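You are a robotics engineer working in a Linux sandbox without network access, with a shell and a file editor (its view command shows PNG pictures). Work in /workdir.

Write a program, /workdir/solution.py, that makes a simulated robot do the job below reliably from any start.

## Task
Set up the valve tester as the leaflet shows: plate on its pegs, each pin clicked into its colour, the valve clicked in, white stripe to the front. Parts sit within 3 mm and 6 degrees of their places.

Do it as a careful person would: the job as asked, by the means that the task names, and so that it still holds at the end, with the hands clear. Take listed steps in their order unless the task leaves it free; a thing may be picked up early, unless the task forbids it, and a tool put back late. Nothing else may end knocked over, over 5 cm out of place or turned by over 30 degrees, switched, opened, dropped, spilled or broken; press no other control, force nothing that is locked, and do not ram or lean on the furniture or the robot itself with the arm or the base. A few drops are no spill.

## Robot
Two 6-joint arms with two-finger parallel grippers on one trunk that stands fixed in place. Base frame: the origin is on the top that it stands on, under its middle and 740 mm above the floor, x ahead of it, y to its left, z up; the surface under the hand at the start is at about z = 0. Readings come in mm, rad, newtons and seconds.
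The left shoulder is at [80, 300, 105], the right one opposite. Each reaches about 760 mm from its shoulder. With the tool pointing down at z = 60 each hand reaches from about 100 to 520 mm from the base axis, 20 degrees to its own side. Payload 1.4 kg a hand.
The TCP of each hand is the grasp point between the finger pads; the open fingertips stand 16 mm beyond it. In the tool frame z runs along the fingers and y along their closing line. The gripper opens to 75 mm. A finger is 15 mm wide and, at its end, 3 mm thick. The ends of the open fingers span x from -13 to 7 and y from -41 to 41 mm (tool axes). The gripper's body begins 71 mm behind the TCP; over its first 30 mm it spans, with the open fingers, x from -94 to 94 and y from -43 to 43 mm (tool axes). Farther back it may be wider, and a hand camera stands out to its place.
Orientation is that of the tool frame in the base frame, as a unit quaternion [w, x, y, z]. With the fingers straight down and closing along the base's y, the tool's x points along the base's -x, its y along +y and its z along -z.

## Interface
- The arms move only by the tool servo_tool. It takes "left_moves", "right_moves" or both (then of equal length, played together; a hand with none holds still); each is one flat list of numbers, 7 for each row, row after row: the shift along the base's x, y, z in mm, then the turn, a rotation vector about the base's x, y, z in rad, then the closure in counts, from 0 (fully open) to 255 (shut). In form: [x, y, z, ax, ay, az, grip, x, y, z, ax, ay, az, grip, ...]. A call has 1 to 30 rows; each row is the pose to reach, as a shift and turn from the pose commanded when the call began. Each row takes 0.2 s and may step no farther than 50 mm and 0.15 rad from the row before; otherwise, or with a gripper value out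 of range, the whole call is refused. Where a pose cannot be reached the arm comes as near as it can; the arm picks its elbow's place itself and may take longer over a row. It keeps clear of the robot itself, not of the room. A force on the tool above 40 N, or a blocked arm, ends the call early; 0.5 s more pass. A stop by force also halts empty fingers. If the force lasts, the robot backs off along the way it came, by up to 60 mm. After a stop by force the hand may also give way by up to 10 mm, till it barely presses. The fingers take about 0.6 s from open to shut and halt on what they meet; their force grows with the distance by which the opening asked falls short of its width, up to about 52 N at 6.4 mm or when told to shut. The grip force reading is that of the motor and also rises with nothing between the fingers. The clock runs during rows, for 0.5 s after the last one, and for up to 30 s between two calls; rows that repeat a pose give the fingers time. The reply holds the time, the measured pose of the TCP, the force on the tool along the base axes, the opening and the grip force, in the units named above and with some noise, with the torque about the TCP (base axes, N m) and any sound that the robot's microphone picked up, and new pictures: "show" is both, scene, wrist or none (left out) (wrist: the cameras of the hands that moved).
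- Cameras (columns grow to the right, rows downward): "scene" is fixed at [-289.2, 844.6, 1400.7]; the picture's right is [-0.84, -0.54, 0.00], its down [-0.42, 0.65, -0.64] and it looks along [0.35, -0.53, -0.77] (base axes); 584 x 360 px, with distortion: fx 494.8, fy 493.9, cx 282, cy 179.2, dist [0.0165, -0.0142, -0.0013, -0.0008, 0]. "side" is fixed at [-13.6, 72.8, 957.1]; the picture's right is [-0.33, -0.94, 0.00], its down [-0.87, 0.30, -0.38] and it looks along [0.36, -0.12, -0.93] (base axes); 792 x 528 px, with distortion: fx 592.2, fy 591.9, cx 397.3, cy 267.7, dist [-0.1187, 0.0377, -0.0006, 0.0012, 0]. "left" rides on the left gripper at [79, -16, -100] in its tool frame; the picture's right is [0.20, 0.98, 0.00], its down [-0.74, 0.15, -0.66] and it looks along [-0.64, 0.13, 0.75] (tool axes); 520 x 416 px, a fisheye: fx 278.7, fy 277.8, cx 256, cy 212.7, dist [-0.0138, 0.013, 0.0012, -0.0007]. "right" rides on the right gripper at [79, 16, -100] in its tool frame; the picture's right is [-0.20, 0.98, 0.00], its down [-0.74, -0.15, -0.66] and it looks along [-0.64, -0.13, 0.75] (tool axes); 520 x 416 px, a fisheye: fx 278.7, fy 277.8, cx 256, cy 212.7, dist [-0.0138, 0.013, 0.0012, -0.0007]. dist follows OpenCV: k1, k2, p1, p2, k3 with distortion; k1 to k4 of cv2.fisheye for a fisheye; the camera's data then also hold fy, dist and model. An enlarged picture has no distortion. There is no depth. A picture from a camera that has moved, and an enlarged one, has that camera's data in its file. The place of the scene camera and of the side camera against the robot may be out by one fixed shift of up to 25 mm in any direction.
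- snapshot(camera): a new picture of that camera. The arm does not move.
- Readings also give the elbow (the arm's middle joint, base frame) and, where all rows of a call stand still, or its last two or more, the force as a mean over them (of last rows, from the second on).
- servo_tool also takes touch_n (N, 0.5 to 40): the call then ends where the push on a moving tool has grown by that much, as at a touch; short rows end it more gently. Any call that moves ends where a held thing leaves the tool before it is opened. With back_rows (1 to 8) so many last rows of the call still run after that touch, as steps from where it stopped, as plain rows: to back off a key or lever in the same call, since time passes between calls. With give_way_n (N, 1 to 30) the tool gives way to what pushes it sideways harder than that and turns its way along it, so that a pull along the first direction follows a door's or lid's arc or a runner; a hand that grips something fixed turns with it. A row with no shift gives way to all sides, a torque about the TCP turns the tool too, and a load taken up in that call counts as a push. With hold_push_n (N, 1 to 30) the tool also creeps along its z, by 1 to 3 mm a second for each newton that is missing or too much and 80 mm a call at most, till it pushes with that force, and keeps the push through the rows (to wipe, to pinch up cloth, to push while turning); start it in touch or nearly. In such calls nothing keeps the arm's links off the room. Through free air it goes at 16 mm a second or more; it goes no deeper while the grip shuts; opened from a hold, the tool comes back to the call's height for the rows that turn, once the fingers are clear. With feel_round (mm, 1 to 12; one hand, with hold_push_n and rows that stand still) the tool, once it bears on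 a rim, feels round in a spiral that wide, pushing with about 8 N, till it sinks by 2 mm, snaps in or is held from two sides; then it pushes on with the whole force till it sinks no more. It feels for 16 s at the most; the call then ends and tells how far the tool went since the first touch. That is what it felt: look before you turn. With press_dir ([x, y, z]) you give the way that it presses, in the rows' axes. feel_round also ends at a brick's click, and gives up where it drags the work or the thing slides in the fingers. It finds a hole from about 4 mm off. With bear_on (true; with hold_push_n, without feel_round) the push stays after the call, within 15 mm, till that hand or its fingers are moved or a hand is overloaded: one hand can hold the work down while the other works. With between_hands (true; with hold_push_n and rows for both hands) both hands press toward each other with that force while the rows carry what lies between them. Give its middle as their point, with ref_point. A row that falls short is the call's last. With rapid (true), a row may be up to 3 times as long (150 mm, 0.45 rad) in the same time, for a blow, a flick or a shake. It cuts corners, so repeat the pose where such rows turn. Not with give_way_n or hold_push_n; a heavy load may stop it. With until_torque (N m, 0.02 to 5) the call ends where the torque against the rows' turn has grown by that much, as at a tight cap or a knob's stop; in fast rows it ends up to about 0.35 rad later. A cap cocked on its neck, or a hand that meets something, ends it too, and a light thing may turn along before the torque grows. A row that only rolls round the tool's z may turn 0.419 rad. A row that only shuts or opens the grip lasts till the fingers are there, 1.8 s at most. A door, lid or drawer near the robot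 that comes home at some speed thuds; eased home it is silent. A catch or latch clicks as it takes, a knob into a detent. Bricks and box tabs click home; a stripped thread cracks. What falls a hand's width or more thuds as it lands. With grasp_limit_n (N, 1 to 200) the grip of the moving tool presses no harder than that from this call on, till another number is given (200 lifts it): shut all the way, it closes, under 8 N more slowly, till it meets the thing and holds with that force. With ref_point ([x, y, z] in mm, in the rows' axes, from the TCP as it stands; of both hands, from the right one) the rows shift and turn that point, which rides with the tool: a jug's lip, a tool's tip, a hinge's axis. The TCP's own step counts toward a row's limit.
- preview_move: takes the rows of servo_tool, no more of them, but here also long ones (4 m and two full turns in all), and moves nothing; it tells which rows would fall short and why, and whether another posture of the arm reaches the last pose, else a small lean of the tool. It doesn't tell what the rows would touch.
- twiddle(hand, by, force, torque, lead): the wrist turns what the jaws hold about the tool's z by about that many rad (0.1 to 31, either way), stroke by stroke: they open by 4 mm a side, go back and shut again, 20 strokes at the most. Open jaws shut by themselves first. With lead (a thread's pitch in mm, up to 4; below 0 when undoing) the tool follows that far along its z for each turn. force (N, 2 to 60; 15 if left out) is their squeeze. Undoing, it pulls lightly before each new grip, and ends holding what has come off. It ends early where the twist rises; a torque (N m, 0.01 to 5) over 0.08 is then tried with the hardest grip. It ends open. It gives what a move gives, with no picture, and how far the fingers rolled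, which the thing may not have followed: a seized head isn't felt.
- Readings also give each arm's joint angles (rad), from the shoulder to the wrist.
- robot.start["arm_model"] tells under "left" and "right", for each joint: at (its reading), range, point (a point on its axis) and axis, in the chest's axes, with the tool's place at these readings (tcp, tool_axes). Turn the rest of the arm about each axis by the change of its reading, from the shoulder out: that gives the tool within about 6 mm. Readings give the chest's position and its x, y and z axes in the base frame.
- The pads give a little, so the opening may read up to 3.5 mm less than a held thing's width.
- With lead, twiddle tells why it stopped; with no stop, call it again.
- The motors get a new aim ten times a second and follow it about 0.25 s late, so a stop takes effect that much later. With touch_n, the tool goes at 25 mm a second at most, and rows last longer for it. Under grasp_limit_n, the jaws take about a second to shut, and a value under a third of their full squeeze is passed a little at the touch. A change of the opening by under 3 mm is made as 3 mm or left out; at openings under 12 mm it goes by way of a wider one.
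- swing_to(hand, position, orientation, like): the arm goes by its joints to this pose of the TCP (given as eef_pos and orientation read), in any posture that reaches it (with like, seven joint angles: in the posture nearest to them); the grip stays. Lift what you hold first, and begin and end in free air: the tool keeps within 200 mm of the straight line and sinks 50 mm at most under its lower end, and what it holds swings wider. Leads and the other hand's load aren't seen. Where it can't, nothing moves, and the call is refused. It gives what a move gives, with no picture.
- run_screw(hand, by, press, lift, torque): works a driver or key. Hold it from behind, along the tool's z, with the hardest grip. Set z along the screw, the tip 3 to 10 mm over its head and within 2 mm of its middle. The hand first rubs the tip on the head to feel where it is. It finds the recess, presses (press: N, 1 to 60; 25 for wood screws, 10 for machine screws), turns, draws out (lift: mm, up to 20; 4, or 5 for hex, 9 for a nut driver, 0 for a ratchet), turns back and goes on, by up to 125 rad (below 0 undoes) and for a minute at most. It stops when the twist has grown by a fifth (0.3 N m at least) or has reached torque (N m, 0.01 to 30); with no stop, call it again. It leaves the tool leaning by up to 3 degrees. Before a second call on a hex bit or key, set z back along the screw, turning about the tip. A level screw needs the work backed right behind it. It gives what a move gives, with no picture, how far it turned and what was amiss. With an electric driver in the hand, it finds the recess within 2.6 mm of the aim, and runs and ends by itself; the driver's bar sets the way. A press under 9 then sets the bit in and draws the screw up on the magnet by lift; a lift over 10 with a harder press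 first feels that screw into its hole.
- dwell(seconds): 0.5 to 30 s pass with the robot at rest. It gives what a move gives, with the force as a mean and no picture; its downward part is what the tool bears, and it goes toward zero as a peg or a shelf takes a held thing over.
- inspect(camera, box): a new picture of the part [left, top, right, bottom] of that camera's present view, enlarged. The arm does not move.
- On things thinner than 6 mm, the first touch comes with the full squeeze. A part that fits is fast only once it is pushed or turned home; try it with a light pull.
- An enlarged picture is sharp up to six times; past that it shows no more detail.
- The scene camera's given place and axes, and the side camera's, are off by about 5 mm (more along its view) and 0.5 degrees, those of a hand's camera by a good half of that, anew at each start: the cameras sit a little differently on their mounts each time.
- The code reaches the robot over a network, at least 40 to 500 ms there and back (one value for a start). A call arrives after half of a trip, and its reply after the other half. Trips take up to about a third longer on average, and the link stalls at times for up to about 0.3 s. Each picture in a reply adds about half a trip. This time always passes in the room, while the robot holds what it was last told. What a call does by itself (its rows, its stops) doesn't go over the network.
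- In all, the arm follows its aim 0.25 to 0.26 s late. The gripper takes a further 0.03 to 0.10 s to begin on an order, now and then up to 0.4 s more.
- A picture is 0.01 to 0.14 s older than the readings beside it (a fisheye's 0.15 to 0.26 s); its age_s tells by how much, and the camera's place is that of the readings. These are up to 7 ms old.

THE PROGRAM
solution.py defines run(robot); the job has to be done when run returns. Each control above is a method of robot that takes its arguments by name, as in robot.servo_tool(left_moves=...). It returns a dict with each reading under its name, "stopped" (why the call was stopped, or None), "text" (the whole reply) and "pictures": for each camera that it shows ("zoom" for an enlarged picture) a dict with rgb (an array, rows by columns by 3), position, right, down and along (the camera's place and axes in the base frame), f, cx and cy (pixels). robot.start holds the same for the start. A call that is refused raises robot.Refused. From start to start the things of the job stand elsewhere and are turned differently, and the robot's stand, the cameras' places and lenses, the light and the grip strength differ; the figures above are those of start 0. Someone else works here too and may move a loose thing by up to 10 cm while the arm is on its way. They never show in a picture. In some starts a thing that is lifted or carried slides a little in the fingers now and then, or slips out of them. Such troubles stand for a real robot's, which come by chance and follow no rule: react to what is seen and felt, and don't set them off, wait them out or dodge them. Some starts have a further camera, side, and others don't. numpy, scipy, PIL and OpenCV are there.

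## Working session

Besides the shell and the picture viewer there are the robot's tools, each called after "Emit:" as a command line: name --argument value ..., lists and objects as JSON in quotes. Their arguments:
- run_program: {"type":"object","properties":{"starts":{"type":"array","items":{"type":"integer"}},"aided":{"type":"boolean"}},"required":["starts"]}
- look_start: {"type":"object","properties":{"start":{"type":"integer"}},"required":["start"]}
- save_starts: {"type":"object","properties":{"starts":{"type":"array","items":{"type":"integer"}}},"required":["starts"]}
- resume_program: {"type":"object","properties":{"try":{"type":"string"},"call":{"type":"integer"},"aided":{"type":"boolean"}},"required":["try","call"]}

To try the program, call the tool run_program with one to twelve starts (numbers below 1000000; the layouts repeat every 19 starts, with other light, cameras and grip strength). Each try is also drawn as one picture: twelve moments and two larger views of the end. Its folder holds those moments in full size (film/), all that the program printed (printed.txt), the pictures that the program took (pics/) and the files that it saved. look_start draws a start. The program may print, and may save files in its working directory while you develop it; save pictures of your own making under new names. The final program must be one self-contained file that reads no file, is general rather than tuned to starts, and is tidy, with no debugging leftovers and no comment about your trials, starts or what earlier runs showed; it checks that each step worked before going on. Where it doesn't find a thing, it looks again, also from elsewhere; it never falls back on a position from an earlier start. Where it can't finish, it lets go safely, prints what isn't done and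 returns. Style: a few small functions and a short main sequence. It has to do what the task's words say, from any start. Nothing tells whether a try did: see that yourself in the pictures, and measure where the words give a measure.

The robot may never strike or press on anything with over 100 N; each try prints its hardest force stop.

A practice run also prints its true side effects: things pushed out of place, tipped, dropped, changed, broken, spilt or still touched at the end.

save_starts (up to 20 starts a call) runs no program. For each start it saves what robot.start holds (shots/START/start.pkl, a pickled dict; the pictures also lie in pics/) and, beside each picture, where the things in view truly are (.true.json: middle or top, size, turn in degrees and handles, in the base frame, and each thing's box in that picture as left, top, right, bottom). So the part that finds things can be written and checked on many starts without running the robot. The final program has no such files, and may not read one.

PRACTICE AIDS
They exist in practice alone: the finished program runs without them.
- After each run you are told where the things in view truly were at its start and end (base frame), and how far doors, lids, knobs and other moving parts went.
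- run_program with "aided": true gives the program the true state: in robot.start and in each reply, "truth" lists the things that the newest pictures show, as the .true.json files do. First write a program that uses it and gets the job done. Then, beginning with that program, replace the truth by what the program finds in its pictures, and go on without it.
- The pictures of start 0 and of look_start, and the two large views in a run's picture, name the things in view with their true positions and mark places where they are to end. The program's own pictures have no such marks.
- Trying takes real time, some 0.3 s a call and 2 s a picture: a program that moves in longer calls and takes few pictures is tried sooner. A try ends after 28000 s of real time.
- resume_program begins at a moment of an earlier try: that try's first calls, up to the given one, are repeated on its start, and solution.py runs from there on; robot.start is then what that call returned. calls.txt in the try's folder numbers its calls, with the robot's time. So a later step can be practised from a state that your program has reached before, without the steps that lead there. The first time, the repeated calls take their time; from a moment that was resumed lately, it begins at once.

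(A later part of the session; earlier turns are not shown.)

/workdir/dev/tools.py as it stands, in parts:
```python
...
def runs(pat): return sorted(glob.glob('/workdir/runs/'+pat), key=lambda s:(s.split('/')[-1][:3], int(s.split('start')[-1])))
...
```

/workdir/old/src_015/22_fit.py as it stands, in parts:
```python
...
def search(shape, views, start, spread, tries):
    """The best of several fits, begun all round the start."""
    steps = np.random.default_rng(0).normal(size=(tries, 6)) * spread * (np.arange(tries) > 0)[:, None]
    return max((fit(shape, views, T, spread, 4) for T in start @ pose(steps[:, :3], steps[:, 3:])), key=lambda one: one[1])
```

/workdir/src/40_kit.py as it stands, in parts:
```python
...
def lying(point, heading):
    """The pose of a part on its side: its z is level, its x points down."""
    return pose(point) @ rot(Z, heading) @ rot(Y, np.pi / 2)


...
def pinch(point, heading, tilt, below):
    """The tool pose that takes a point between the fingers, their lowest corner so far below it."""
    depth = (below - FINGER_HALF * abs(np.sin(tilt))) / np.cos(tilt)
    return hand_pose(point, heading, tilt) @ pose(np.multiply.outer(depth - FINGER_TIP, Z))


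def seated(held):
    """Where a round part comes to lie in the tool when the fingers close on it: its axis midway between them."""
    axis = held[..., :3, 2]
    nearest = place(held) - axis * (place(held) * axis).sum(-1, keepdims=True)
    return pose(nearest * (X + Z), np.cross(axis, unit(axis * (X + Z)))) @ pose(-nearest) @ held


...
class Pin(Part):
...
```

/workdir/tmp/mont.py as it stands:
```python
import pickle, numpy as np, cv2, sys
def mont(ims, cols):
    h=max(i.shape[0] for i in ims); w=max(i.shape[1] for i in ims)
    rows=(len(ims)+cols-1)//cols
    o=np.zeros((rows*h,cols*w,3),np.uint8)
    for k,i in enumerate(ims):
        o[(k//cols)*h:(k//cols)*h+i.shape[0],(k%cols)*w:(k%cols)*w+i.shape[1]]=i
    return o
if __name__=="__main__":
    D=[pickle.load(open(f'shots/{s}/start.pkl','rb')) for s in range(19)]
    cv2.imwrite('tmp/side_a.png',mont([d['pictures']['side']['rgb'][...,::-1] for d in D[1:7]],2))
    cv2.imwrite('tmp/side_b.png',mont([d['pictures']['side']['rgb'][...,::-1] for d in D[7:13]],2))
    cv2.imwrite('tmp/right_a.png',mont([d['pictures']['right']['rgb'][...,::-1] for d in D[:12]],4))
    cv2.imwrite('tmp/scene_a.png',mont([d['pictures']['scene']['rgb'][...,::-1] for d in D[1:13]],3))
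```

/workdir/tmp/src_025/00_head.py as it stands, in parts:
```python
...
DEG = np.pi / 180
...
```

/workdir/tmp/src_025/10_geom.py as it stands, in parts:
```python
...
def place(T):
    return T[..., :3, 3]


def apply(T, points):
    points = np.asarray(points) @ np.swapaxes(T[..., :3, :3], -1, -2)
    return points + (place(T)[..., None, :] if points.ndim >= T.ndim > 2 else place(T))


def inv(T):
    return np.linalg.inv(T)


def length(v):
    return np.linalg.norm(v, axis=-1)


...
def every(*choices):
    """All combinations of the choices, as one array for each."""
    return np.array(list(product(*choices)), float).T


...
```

```bash
cd /workdir && export OMP_NUM_THREADS=1 && cat > tmp/a9.py <<'E'
exec(open('dev/tools.py').read())
import re,collections
part=Pin('red')
along,heading,skew,tilt=every((-19,-16,-12,-8,9,13,17,21,24,26),(0,180),(-30,-15,0,15,30),(-33,-25,-15,0,15,30,40,50))
g=inv(lying((0,0,0),0))@pinch(np.outer(along,X),(heading+skew)*DEG,tilt*DEG,5)
zs=np.arange(-17,22.1,.5); p=apply(inv(seated(inv(g)))*1,np.zeros((1,3)))
loc=apply(seated(inv(g)),np.outer(zs,Z)); back=16-loc[...,2]
inside=(back>0)&(loc[...,0]<6)&(loc[...,0]>-6-.72*back)
def zone(i): return (zs[inside[i]].min(),zs[inside[i]].max()) if inside[i].any() else None
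use=collections.defaultdict(lambda:[0,0])
for d in runs('0[23]*'):
    if not os.path.exists(d+'/out.txt'): continue
    L=open(d+'/out.txt').read().split('\n')
    for j,l in enumerate(L):
        m=re.search(r'plan \w+ pin .*grip \[([^\]]*)\]',l)
        if not m: continue
        q=np.array(m[1].split(),float); i=length(place(g)-q).argmin()
        if length(place(g)[i]-q)>.15: continue
        nxt='\n'.join(L[j+1:j+14]); nxt=nxt.split('-- insert')[0].split('-- let_go')[0]
        use[i][0]+=1; use[i][1]+=('between the fingers' in nxt or 'left the tool' in nxt)
for i in sorted(use): print(along[i],heading[i],skew[i],tilt[i],'zone',zone(i),'used/failed',use[i])
print()
for i in np.flatnonzero((skew==0)&np.isin(along,(-19,-16,-12,21,24,26))): print(along[i],heading[i],tilt[i],zone(i),end=' | ')
E
python3 tmp/a9.py | sed 's/np.float64//g'
```

```text
-19.0 0.0 -30.0 40.0 zone None used/failed [4, 3]
-19.0 0.0 0.0 -15.0 zone ((-17.0), (-8.5)) used/failed [2, 0]
-19.0 0.0 0.0 15.0 zone ((-17.0), (-12.0)) used/failed [2, 0]
-19.0 0.0 0.0 30.0 zone ((-17.0), (-14.5)) used/failed [2, 0]
-19.0 180.0 0.0 40.0 zone ((-17.0), (-11.5)) used/failed [1, 0]
-19.0 180.0 30.0 30.0 zone ((-17.0), (-11.5)) used/failed [1, 0]
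-16.0 0.0 0.0 -15.0 zone ((-17.0), (-5.5)) used/failed [5, 0]
-16.0 0.0 0.0 0.0 zone ((-17.0), (-6.5)) used/failed [1, 0]
-16.0 0.0 30.0 30.0 zone ((-17.0), (-12.5)) used/failed [2, 1]
-16.0 180.0 0.0 30.0 zone ((-17.0), (-9.5)) used/failed [1, 0]
-16.0 180.0 0.0 40.0 zone ((-17.0), (-8.5)) used/failed [1, 0]
-12.0 0.0 0.0 -15.0 zone ((-17.0), (-1.5)) used/failed [2, 0]
-12.0 0.0 0.0 0.0 zone ((-17.0), (-2.5)) used/failed [2, 0]
-12.0 180.0 -15.0 -15.0 zone ((-17.0), (-6.0)) used/failed [1, 0]
-12.0 180.0 0.0 -15.0 zone ((-17.0), (-6.0)) used/failed [5, 0]
-12.0 180.0 0.0 30.0 zone ((-16.5), (-5.5)) used/failed [2, 0]
-12.0 180.0 15.0 40.0 zone ((-14.0), (-4.0)) used/failed [5, 0]
-8.0 0.0 0.0 -15.0 zone ((-14.0), (2.5)) used/failed [1, 0]
-8.0 0.0 0.0 30.0 zone ((-14.5), (-3.5)) used/failed [1, 0]
-8.0 180.0 -15.0 -15.0 zone ((-17.0), (-2.0)) used/failed [3, 0]
9.0 0.0 -15.0 -15.0 zone ((3.0), (20.0)) used/failed [3, 0]
9.0 0.0 0.0 -15.0 zone ((3.0), (19.5)) used/failed [2, 0]
9.0 0.0 0.0 0.0 zone ((3.0), (18.5)) used/failed [12, 0]
9.0 0.0 0.0 30.0 zone ((2.5), (13.5)) used/failed [1, 0]
9.0 0.0 0.0 40.0 zone ((1.5), (11.0)) used/failed [2, 0]
9.0 180.0 0.0 -15.0 zone ((-1.5), (15.0)) used/failed [1, 0]
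9.0 180.0 0.0 30.0 zone ((4.5), (15.5)) used/failed [3, 1]
13.0 0.0 -15.0 -33.0 zone ((9.5), (22.0)) used/failed [7, 0]
13.0 0.0 0.0 -33.0 zone ((9.5), (22.0)) used/failed [57, 0]
13.0 0.0 0.0 -25.0 zone ((7.0), (22.0)) used/failed [7, 0]
13.0 0.0 0.0 -15.0 zone ((7.0), (22.0)) used/failed [2, 0]
13.0 0.0 0.0 30.0 zone ((6.5), (17.5)) used/failed [4, 0]
13.0 0.0 15.0 -33.0 zone ((9.5), (22.0)) used/failed [2, 0]
13.0 0.0 15.0 30.0 zone ((6.0), (17.0)) used/failed [2, 0]
13.0 180.0 -15.0 30.0 zone ((9.0), (20.0)) used/failed [5, 0]
13.0 180.0 0.0 -15.0 zone ((2.5), (19.0)) used/failed [3, 0]
17.0 0.0 -15.0 -25.0 zone ((11.0), (22.0)) used/failed [2, 0]
17.0 0.0 0.0 -33.0 zone ((13.5), (22.0)) used/failed [13, 0]
17.0 0.0 0.0 -25.0 zone ((11.0), (22.0)) used/failed [2, 0]
17.0 0.0 15.0 -33.0 zone ((13.5), (22.0)) used/failed [1, 0]
17.0 0.0 15.0 -25.0 zone ((11.0), (22.0)) used/failed [1, 0]
17.0 0.0 15.0 30.0 zone ((10.0), (21.0)) used/failed [1, 0]
17.0 180.0 -15.0 -15.0 zone ((6.0), (22.0)) used/failed [1, 0]
17.0 180.0 -15.0 30.0 zone ((13.0), (22.0)) used/failed [2, 0]
17.0 180.0 0.0 -15.0 zone ((6.5), (22.0)) used/failed [1, 0]
17.0 180.0 0.0 30.0 zone ((12.5), (22.0)) used/failed [1, 0]
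17.0 180.0 30.0 0.0 zone ((7.5), (22.0)) used/failed [1, 0]
21.0 0.0 -15.0 -15.0 zone ((15.0), (22.0)) used/failed [1, 0]
21.0 0.0 0.0 -33.0 zone ((17.5), (22.0)) used/failed [2, 0]
21.0 0.0 0.0 -15.0 zone ((15.0), (22.0)) used/failed [3, 0]
21.0 0.0 0.0 30.0 zone ((14.5), (22.0)) used/failed [1, 0]
21.0 180.0 -15.0 30.0 zone ((17.0), (22.0)) used/failed [1, 0]
21.0 180.0 30.0 0.0 zone ((11.5), (22.0)) used/failed [1, 0]
24.0 0.0 0.0 -33.0 zone ((20.5), (22.0)) used/failed [1, 0]
24.0 0.0 0.0 -15.0 zone ((18.0), (22.0)) used/failed [4, 1]
24.0 180.0 15.0 30.0 zone ((20.0), (22.0)) used/failed [1, 0]
26.0 0.0 0.0 -15.0 zone ((20.0), (22.0)) used/failed [3, 0]
26.0 0.0 0.0 30.0 zone ((19.5), (22.0)) used/failed [1, 0]
26.0 0.0 15.0 -33.0 zone None used/failed [2, 1]
26.0 180.0 0.0 30.0 zone ((21.5), (22.0)) used/failed [2, 0]
26.0 180.0 0.0 40.0 zone None used/failed [4, 0]

-19.0 0.0 -33.0 ((-17.0), (-2.5)) | -19.0 0.0 -25.0 ((-17.0), (-6.0)) | -19.0 0.0 -15.0 ((-17.0), (-8.5)) | -19.0 0.0 0.0 ((-17.0), (-9.5)) | -19.0 0.0 15.0 ((-17.0), (-12.0)) | -19.0 0.0 30.0 ((-17.0), (-14.5)) | -19.0 0.0 40.0 ((-17.0), (-17.0)) | -19.0 0.0 50.0 None | -19.0 180.0 -33.0 ((-17.0), (-15.5)) | -19.0 180.0 -25.0 ((-17.0), (-13.0)) | -19.0 180.0 -15.0 ((-17.0), (-13.0)) | -19.0 180.0 0.0 ((-17.0), (-13.5)) | -19.0 180.0 15.0 ((-17.0), (-13.0)) | -19.0 180.0 30.0 ((-17.0), (-12.5)) | -19.0 180.0 40.0 ((-17.0), (-11.5)) | -19.0 180.0 50.0 ((-17.0), (-10.0)) | -16.0 0.0 -33.0 ((-17.0), (0.5)) | -16.0 0.0 -25.0 ((-17.0), (-3.0)) | -16.0 0.0 -15.0 ((-17.0), (-5.5)) | -16.0 0.0 0.0 ((-17.0), (-6.5)) | -16.0 0.0 15.0 ((-17.0), (-9.0)) | -16.0 0.0 30.0 ((-17.0), (-11.5)) | -16.0 0.0 40.0 ((-17.0), (-14.0)) | -16.0 0.0 50.0 ((-17.0), (-15.5)) | -16.0 180.0 -33.0 ((-17.0), (-12.5)) | -16.0 180.0 -25.0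 ((-17.0), (-10.0)) | -16.0 180.0 -15.0 ((-17.0), (-10.0)) | -16.0 180.0 0.0 ((-17.0), (-10.5)) | -16.0 180.0 15.0 ((-17.0), (-10.0)) | -16.0 180.0 30.0 ((-17.0), (-9.5)) | -16.0 180.0 40.0 ((-17.0), (-8.5)) | -16.0 180.0 50.0 ((-16.5), (-7.0)) | -12.0 0.0 -33.0 ((-15.5), (4.5)) | -12.0 0.0 -25.0 ((-17.0), (1.0)) | -12.0 0.0 -15.0 ((-17.0), (-1.5)) | -12.0 0.0 0.0 ((-17.0), (-2.5)) | -12.0 0.0 15.0 ((-17.0), (-5.0)) | -12.0 0.0 30.0 ((-17.0), (-7.5)) | -12.0 0.0 40.0 ((-17.0), (-10.0)) | -12.0 0.0 50.0 ((-17.0), (-11.5)) | -12.0 180.0 -33.0 ((-17.0), (-8.5)) | -12.0 180.0 -25.0 ((-17.0), (-6.0)) | -12.0 180.0 -15.0 ((-17.0), (-6.0)) | -12.0 180.0 0.0 ((-17.0), (-6.5)) | -12.0 180.0 15.0 ((-17.0), (-6.0)) | -12.0 180.0 30.0 ((-16.5), (-5.5)) | -12.0 180.0 40.0 ((-14.0), (-4.5)) | -12.0 180.0 50.0 ((-12.5), (-3.0)) | 21.0 0.0 -33.0 ((17.5), (22.0)) | 21.0 0.0 -25.0 ((15.0), (22.0)) | 21.0 0.0 -15.0 ((15.0), (22.0)) | 21.0 0.0 0.0 ((15.5), (22.0)) | 21.0 0.0 15.0 ((15.0), (22.0)) | 21.0 0.0 30.0 ((14.5), (22.0)) | 21.0 0.0 40.0 ((13.5), (22.0)) | 21.0 0.0 50.0 ((12.0), (21.5)) | 21.0 180.0 -33.0 ((4.5), (22.0)) | 21.0 180.0 -25.0 ((8.0), (22.0)) | 21.0 180.0 -15.0 ((10.5), (22.0)) | 21.0 180.0 0.0 ((11.5), (22.0)) | 21.0 180.0 15.0 ((14.0), (22.0)) | 21.0 180.0 30.0 ((16.5), (22.0)) | 21.0 180.0 40.0 ((19.0), (22.0)) | 21.0 180.0 50.0 ((20.5), (22.0)) | 24.0 0.0 -33.0 ((20.5), (22.0)) | 24.0 0.0 -25.0 ((18.0), (22.0)) | 24.0 0.0 -15.0 ((18.0), (22.0)) | 24.0 0.0 0.0 ((18.5), (22.0)) | 24.0 0.0 15.0 ((18.0), (22.0)) | 24.0 0.0 30.0 ((17.5), (22.0)) | 24.0 0.0 40.0 ((16.5), (22.0)) | 24.0 0.0 50.0 ((15.0), (22.0)) | 24.0 180.0 -33.0 ((7.5), (22.0)) | 24.0 180.0 -25.0 ((11.0), (22.0)) | 24.0 180.0 -15.0 ((13.5), (22.0)) | 24.0 180.0 0.0 ((14.5), (22.0)) | 24.0 180.0 15.0 ((17.0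), (22.0)) | 24.0 180.0 30.0 ((19.5), (22.0)) | 24.0 180.0 40.0 ((22.0), (22.0)) | 24.0 180.0 50.0 None | 26.0 0.0 -33.0 None | 26.0 0.0 -25.0 ((20.0), (22.0)) | 26.0 0.0 -15.0 ((20.0), (22.0)) | 26.0 0.0 0.0 ((20.5), (22.0)) | 26.0 0.0 15.0 ((20.0), (22.0)) | 26.0 0.0 30.0 ((19.5), (22.0)) | 26.0 0.0 40.0 ((18.5), (22.0)) | 26.0 0.0 50.0 ((17.0), (22.0)) | 26.0 180.0 -33.0 ((9.5), (22.0)) | 26.0 180.0 -25.0 ((13.0), (22.0)) | 26.0 180.0 -15.0 ((15.5), (22.0)) | 26.0 180.0 0.0 ((16.5), (22.0)) | 26.0 180.0 15.0 ((19.0), (22.0)) | 26.0 180.0 30.0 ((21.5), (22.0)) | 26.0 180.0 40.0 None | 26.0 180.0 50.0 None | 
```

```bash
cd /workdir && wc -l src/*.py && cat src/00_head.py src/10_geom.py src/20_view.py src/22_fit.py
```

```text
   22 src/00_head.py
   93 src/10_geom.py
   93 src/20_view.py
   95 src/22_fit.py
  232 src/30_arm.py
  223 src/40_kit.py
   73 src/50_tester.py
  237 src/60_bench.py
   89 src/70_plan.py
  150 src/80_skills.py
   59 src/90_main.py
 1366 total
"""Sets up the valve tester: plate on its pegs, pins in their colours, valve in its socket.

The hands' cameras first study the tester's jacks, which tells where the tester stands and how far
the arms are off their readings. Each part is then found, gripped and guided in while both hands'
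cameras watch it. Lengths are in mm and angles in rad; a pose is a 4 x 4 matrix, or a stack of them.
"""
from contextlib import suppress
from itertools import combinations, permutations, product

import cv2
import numpy as np
from scipy.ndimage import gaussian_filter, maximum_filter, maximum_filter1d
from scipy.optimize import least_squares
from scipy.spatial.transform import Rotation

X, Y, Z = np.eye(3)
DEG = np.pi / 180


class Trouble(Exception):
    """A step did not work."""


# ---------------------------------------------------------------- geometry

def pose(shift=(0, 0, 0), turn=(0, 0, 0)):
    shift, turn = np.broadcast_arrays(shift, turn)
    T = np.zeros(shift.shape[:-1] + (4, 4))
    T[..., :3, :3] = Rotation.from_rotvec(np.array(turn, float).reshape(-1, 3)).as_matrix().reshape(*turn.shape, 3)
    T[..., :3, 3], T[..., 3, 3] = shift, 1
    return T


def rot(axis, angle):
    return pose(turn=np.multiply.outer(angle, axis))


def place(T):
    return T[..., :3, 3]


def apply(T, points):
    points = np.asarray(points) @ np.swapaxes(T[..., :3, :3], -1, -2)
    return points + (place(T)[..., None, :] if points.ndim >= T.ndim > 2 else place(T))


def inv(T):
    return np.linalg.inv(T)


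def length(v):
    return np.linalg.norm(v, axis=-1)


def unit(v):
    return v / (length(v)[..., None] + 1e-12)


def ramp(value, low, high):
    return np.clip((value - low) / (high - low), 0, 1)


def change(old, new):
    """Shift and turn, along the base axes, that take one pose to another."""
    turn = Rotation.from_matrix((new @ inv(old))[..., :3, :3]).as_rotvec()
    return np.concatenate([place(new) - place(old), turn], -1)


def changed(T, step):
    return pose(place(T) + step[..., :3], step[..., 3:]) @ pose(-place(T)) @ T


def raised(T, height):
    return pose(np.multiply.outer(height, Z)) @ T


def heading_of(v):
    return np.arctan2(v[..., 1], v[..., 0])


def hand_pose(point, heading, tilt):
    """Fingers down, then tilted so that they point towards the heading."""
    return pose(point) @ rot(Z, heading) @ rot(Y, np.pi - tilt)


def every(*choices):
    """All combinations of the choices, as one array for each."""
    return np.array(list(product(*choices)), float).T


def prism(low, high, radius=0, half=(0, 0), at=(0, 0)):
    """An upright solid, a box widened by a radius, as its pose and its sizes."""
    return pose((*at, (low + high) / 2)), np.array([*half, (high - low) / 2, radius])


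def placed(T, solids):
    return [(T @ middle, sizes) for middle, sizes in solids]


def gaps(points, solids):
    """How far each point is from the nearest solid; below zero inside one."""
    def beyond(a, b):
        return np.sqrt(np.maximum(a, 0)**2 + np.maximum(b, 0)**2) + np.minimum(np.maximum(a, b), 0)
    columns = np.vstack([points.reshape(-1, 3).T, np.ones(points.size // 3)], dtype=np.float32)
    nearest = np.full(columns.shape[1], 1e3, np.float32)
    for middle, sizes in solids:
        x, y, up = abs(np.float32(inv(middle)[:3]) @ columns) - np.float32(sizes[:3, None])
        nearest = np.minimum(nearest, beyond(beyond(x, y) - np.float32(sizes[3]), up))
    return nearest.reshape(points.shape[:-1])


def clearance(poses, balls, solids):
    """For each pose, how far its balls (x, y, z, radius) stay from the solids."""
    return (gaps(apply(poses, balls[:, :3]), solids) - balls[:, 3]).min(-1)


# ---------------------------------------------------------------- pictures

class View:
    """An enlarged (pinhole) picture and the pose of its camera."""

    def __init__(self, picture, camera):
        self.rgb = np.asarray(picture["rgb"], np.float32)
        self.f, self.centre = picture["f"], np.array([picture["cx"], picture["cy"]])
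        self.camera, self.painted = camera, {}

    def project(self, points):
        local = apply(inv(self.camera), points)
        return local[..., :2] / np.maximum(local[..., 2:], 1) * self.f + self.centre

    def on_level(self, pixels, z):
        rays = np.c_[(pixels - self.centre) / self.f, np.ones(len(pixels))] @ self.camera[:3, :3].T
        return place(self.camera) + rays * (z - self.camera[2, 3]) / np.minimum(rays[:, 2:], -1e-3)

    def sample(self, points, paint=None):
        """At a table of points: the colours (NaN outside the picture), and how well they suit a paint."""
        if paint not in self.painted:
            self.painted[paint] = np.dstack([self.rgb, paint(self.rgb) if paint else 0 * self.rgb[..., 0] + 1])
        values = cv2.remap(self.painted[paint], self.project(points).astype(np.float32), None, cv2.INTER_LINEAR,
                           borderValue=(np.nan, np.nan, np.nan, 0))
        return values[..., :3], values[..., 3]


def camera_pose(picture):
    axes = np.array([picture["right"], picture["down"], picture["along"]]).T
    return pose(picture["position"], Rotation.from_matrix(axes).as_rotvec())


def hsv(colours):
    return np.moveaxis(cv2.cvtColor(colours / 255, cv2.COLOR_RGB2HSV), -1, 0)


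def hue_paint(hue, leeway, saturation):
    """A paint tells how well colours suit it, from 0 to 1."""
    def paint(colours):
        h, s, v = hsv(colours)
        return (ramp(abs((h - hue + 180) % 360 - 180), 1.6 * leeway, leeway)
                * ramp(s, saturation - 0.08, saturation + 0.08) * ramp(v, 0.05, 0.1))
    return paint


def blueness(colours):
    red, _, blue = np.moveaxis(colours, -1, 0)
    return (blue - red) / (blue + red + 30)


def dark(colours):
    return ramp(hsv(colours)[2], 0.45, 0.27) * ramp(blueness(colours), 0.18, 0.1)


def shaded(colours):
    return ramp(hsv(colours)[2], 0.75, 0.45)


def black(colours):
    red, green, _ = np.moveaxis(colours, -1, 0)
    return dark(colours) * ramp(abs((green - red) / (green + red + 30) + 0.1), 0.22, 0.15)


def glossy(paint):
    """The paint on a shiny part, which looks dark where it mirrors things of other colours."""
    return lambda colours: np.maximum(paint(colours), 0.75 * dark(colours))


def brass(colours):
    red, green, blue = np.moveaxis(colours, -1, 0)
    return 0.25 + 0.75 * ramp((np.minimum(red, green) - blue) / (blue + red + 30), -0.04, 0.06)


def pale(colours):
    _, s, v = hsv(colours)
    return ramp(s, 0.48, 0.34) * ramp(v, 0.12, 0.25) * ramp(blueness(colours), 0.09, 0.02)


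def white(colours):
    return pale(colours) * ramp(hsv(colours)[2], 0.35, 0.65)


PAINTS = {"red": hue_paint(0, 16, 0.45), "yellow": hue_paint(47, 12, 0.62), "green": hue_paint(135, 30, 0.35),
          "blue": hue_paint(222, 12, 0.5), "black": black}


def spots(view, paint, area, radius, most=3):
    """Where on a level table of points, 2 mm apart, the view shows a patch of this paint; best first."""
    suits = view.sample(area, paint)[1]
    clear = gaussian_filter(suits, radius / 4) - 1.3 * gaussian_filter(suits, 1.3 * radius)
    peaks = (clear > max(0.12, 0.4 * clear.max())) & (clear == maximum_filter(clear, int(1.5 * radius)))
    return area[peaks][np.argsort(-clear[peaks])][:most]

# ---------------------------------------------------------------- fitting shapes to pictures
# A shape is a list of convex pieces, each as its corners and its paint (or None).

def lathe(profile, at=(0, 0)):
    """Corners of a round piece from its (radius, height) pairs."""
    angles = np.arange(0, 360, 10) * DEG
    return np.array([(at[0] + r * np.cos(a), at[1] + r * np.sin(a), z) for r, z in profile for a in angles])


def brick(*spans):
    return every(*spans).T


def best(fits):
    """Of several (pose, score) pairs, the one with the highest score."""
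    return max(fits, key=lambda one: one[1], default=(None, 0))


def outline(corners, eye):
    """Points along a piece's outline as seen from the eye, and unit steps out of it across the view."""
    sight = unit(corners.mean(0) - eye)
    right = unit(np.cross(sight, (0.6, 0.48, 0.64)))
    rays = (corners - eye) / ((corners - eye) @ sight)[:, None]
    flat = 300 * rays @ np.c_[right, np.cross(sight, right)]
    loop = cv2.convexHull(flat.astype(np.float32), returnPoints=False).ravel()
    loop = np.r_[loop, loop[0]]
    run = np.r_[0, np.cumsum(np.linalg.norm(np.diff(flat[loop], axis=0), axis=1) + 1e-6)]
    count = int(np.clip(run[-1] / 2, 24, 80))
    places = np.interp((np.arange(count) + 0.5) / count * run[-1], run, np.arange(len(loop)))
    first = places.astype(int)
    a, b = corners[loop[first]], corners[loop[first + 1]]
    points = a + (b - a) * (places - first)[:, None]
    return points, unit(np.cross(b - a, points - eye))


def contrast(one, other):
    return np.nan_to_num(length((one - other) / (one + other + 50)))


def likeness(shape, view, poses, width):
    """For many poses near the first: whether a border lies within the width of each outline point."""
    found = []
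    for corners, paint in shape:
        points, out = outline(corners, apply(inv(poses[0]), place(view.camera)))
        inward = np.minimum(width, ((points - corners.mean(0)) * out).sum(1, keepdims=True))
        (inner, within), (outer, beyond) = (view.sample(apply(poses, points + far * out), paint) for far in (-inward, width))
        jump = contrast(inner, outer)
        found.append(within * (1 - 0.7 * beyond * bool(paint)) * jump**2 / (jump**2 + 0.1**2))
    return np.hstack(found)


def edges(shape, view, T, offsets):
    """For each outline point: how it moves across with the pose, and how clear an edge lies at each offset."""
    eye = apply(inv(T), place(view.camera))
    stride = int(round(max(1.2 * length(eye) / view.f / (offsets[1] - offsets[0]), 1)))
    wider = (np.arange(len(offsets) + 6 * stride) - 3 * stride) * (offsets[1] - offsets[0]) + offsets[0]
    levers, clearness = [], []

    def at(values, shift):
        return values[:, (3 + shift) * stride:][:, :len(offsets)]
    for corners, paint in shape:
        points, out = outline(corners, eye)
        colours, suits = view.sample(apply(T, points[:, None] + out[:, None] * wider[:, None]), paint)
        jump = np.pad(contrast(colours[:, 2 * stride:], colours[:, :-2 * stride]), ((0, 0), (stride, stride)))
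        peaks = at(jump * (jump >= maximum_filter1d(jump, 2 * stride + 1)), 0)
        suits = np.maximum(at(suits, -2), at(suits, -3)) * (1 - 0.5 * at(suits, 2) * bool(paint))
        levers.append(np.c_[out, np.cross(points, out)])
        clearness.append(suits * peaks**2 / (peaks**2 + 0.04**2))
    return np.vstack(levers), np.vstack(clearness)


def fit(shape, views, start, spread, trials=200):
    """The pose that lays a shape's outline on the edges seen, and the share of it that finds an edge.

    The spread tells how far the start may be out, along and about its own axes.
    """
    spread = np.maximum(spread, 1e-6)
    chance, step, coarsest = np.random.default_rng(0), np.zeros(6), min(spread[:3].max(), 3)
    for scale, width in ((1, 0.73 * coarsest), (0.55, coarsest / 2), (0.25, coarsest / 3)):
        steps = step + chance.normal(size=(trials, 6)) * spread * scale * (np.arange(trials) > 0)[:, None]
        scores = np.hstack([likeness(shape, view, start @ pose(steps[:, :3], steps[:, 3:]), width) for view in views])
        step = steps[np.argmax(scores.mean(1) - 0.003 * ((steps / spread)**2).sum(1))]
    finest = max(1.0, *(4 * length(place(view.camera) - place(start)) / view.f for view in views))
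    for reach in np.geomspace(max(coarsest, finest), finest, 3):
        offsets, T, move = np.linspace(-reach, reach, 61), start @ pose(step[:3], step[3:]), np.zeros(6)
        levers, clearness = map(np.vstack, zip(*(edges(shape, view, T, offsets) for view in views)))
        for width in reach * np.array([0.25, 0.2, 0.15, 0.12, 0.1, 0.1]):
            pull = clearness * np.exp(-0.5 * ((offsets - (levers @ move)[:, None]) / width)**2)
            targets, weights = pull @ offsets / (pull.sum(1) + 1e-9), pull.max(1) / (4 * width)**2
            move = np.linalg.solve(levers.T * weights @ levers + np.diag(spread**-2),
                                   levers.T * weights @ targets - step / spread**2)
        step = step + move
    close = abs(offsets - (levers @ move)[:, None]) < 0.2 + reach / 4
    return start @ pose(step[:3], step[3:]), (clearness * close).max(1).mean()
```

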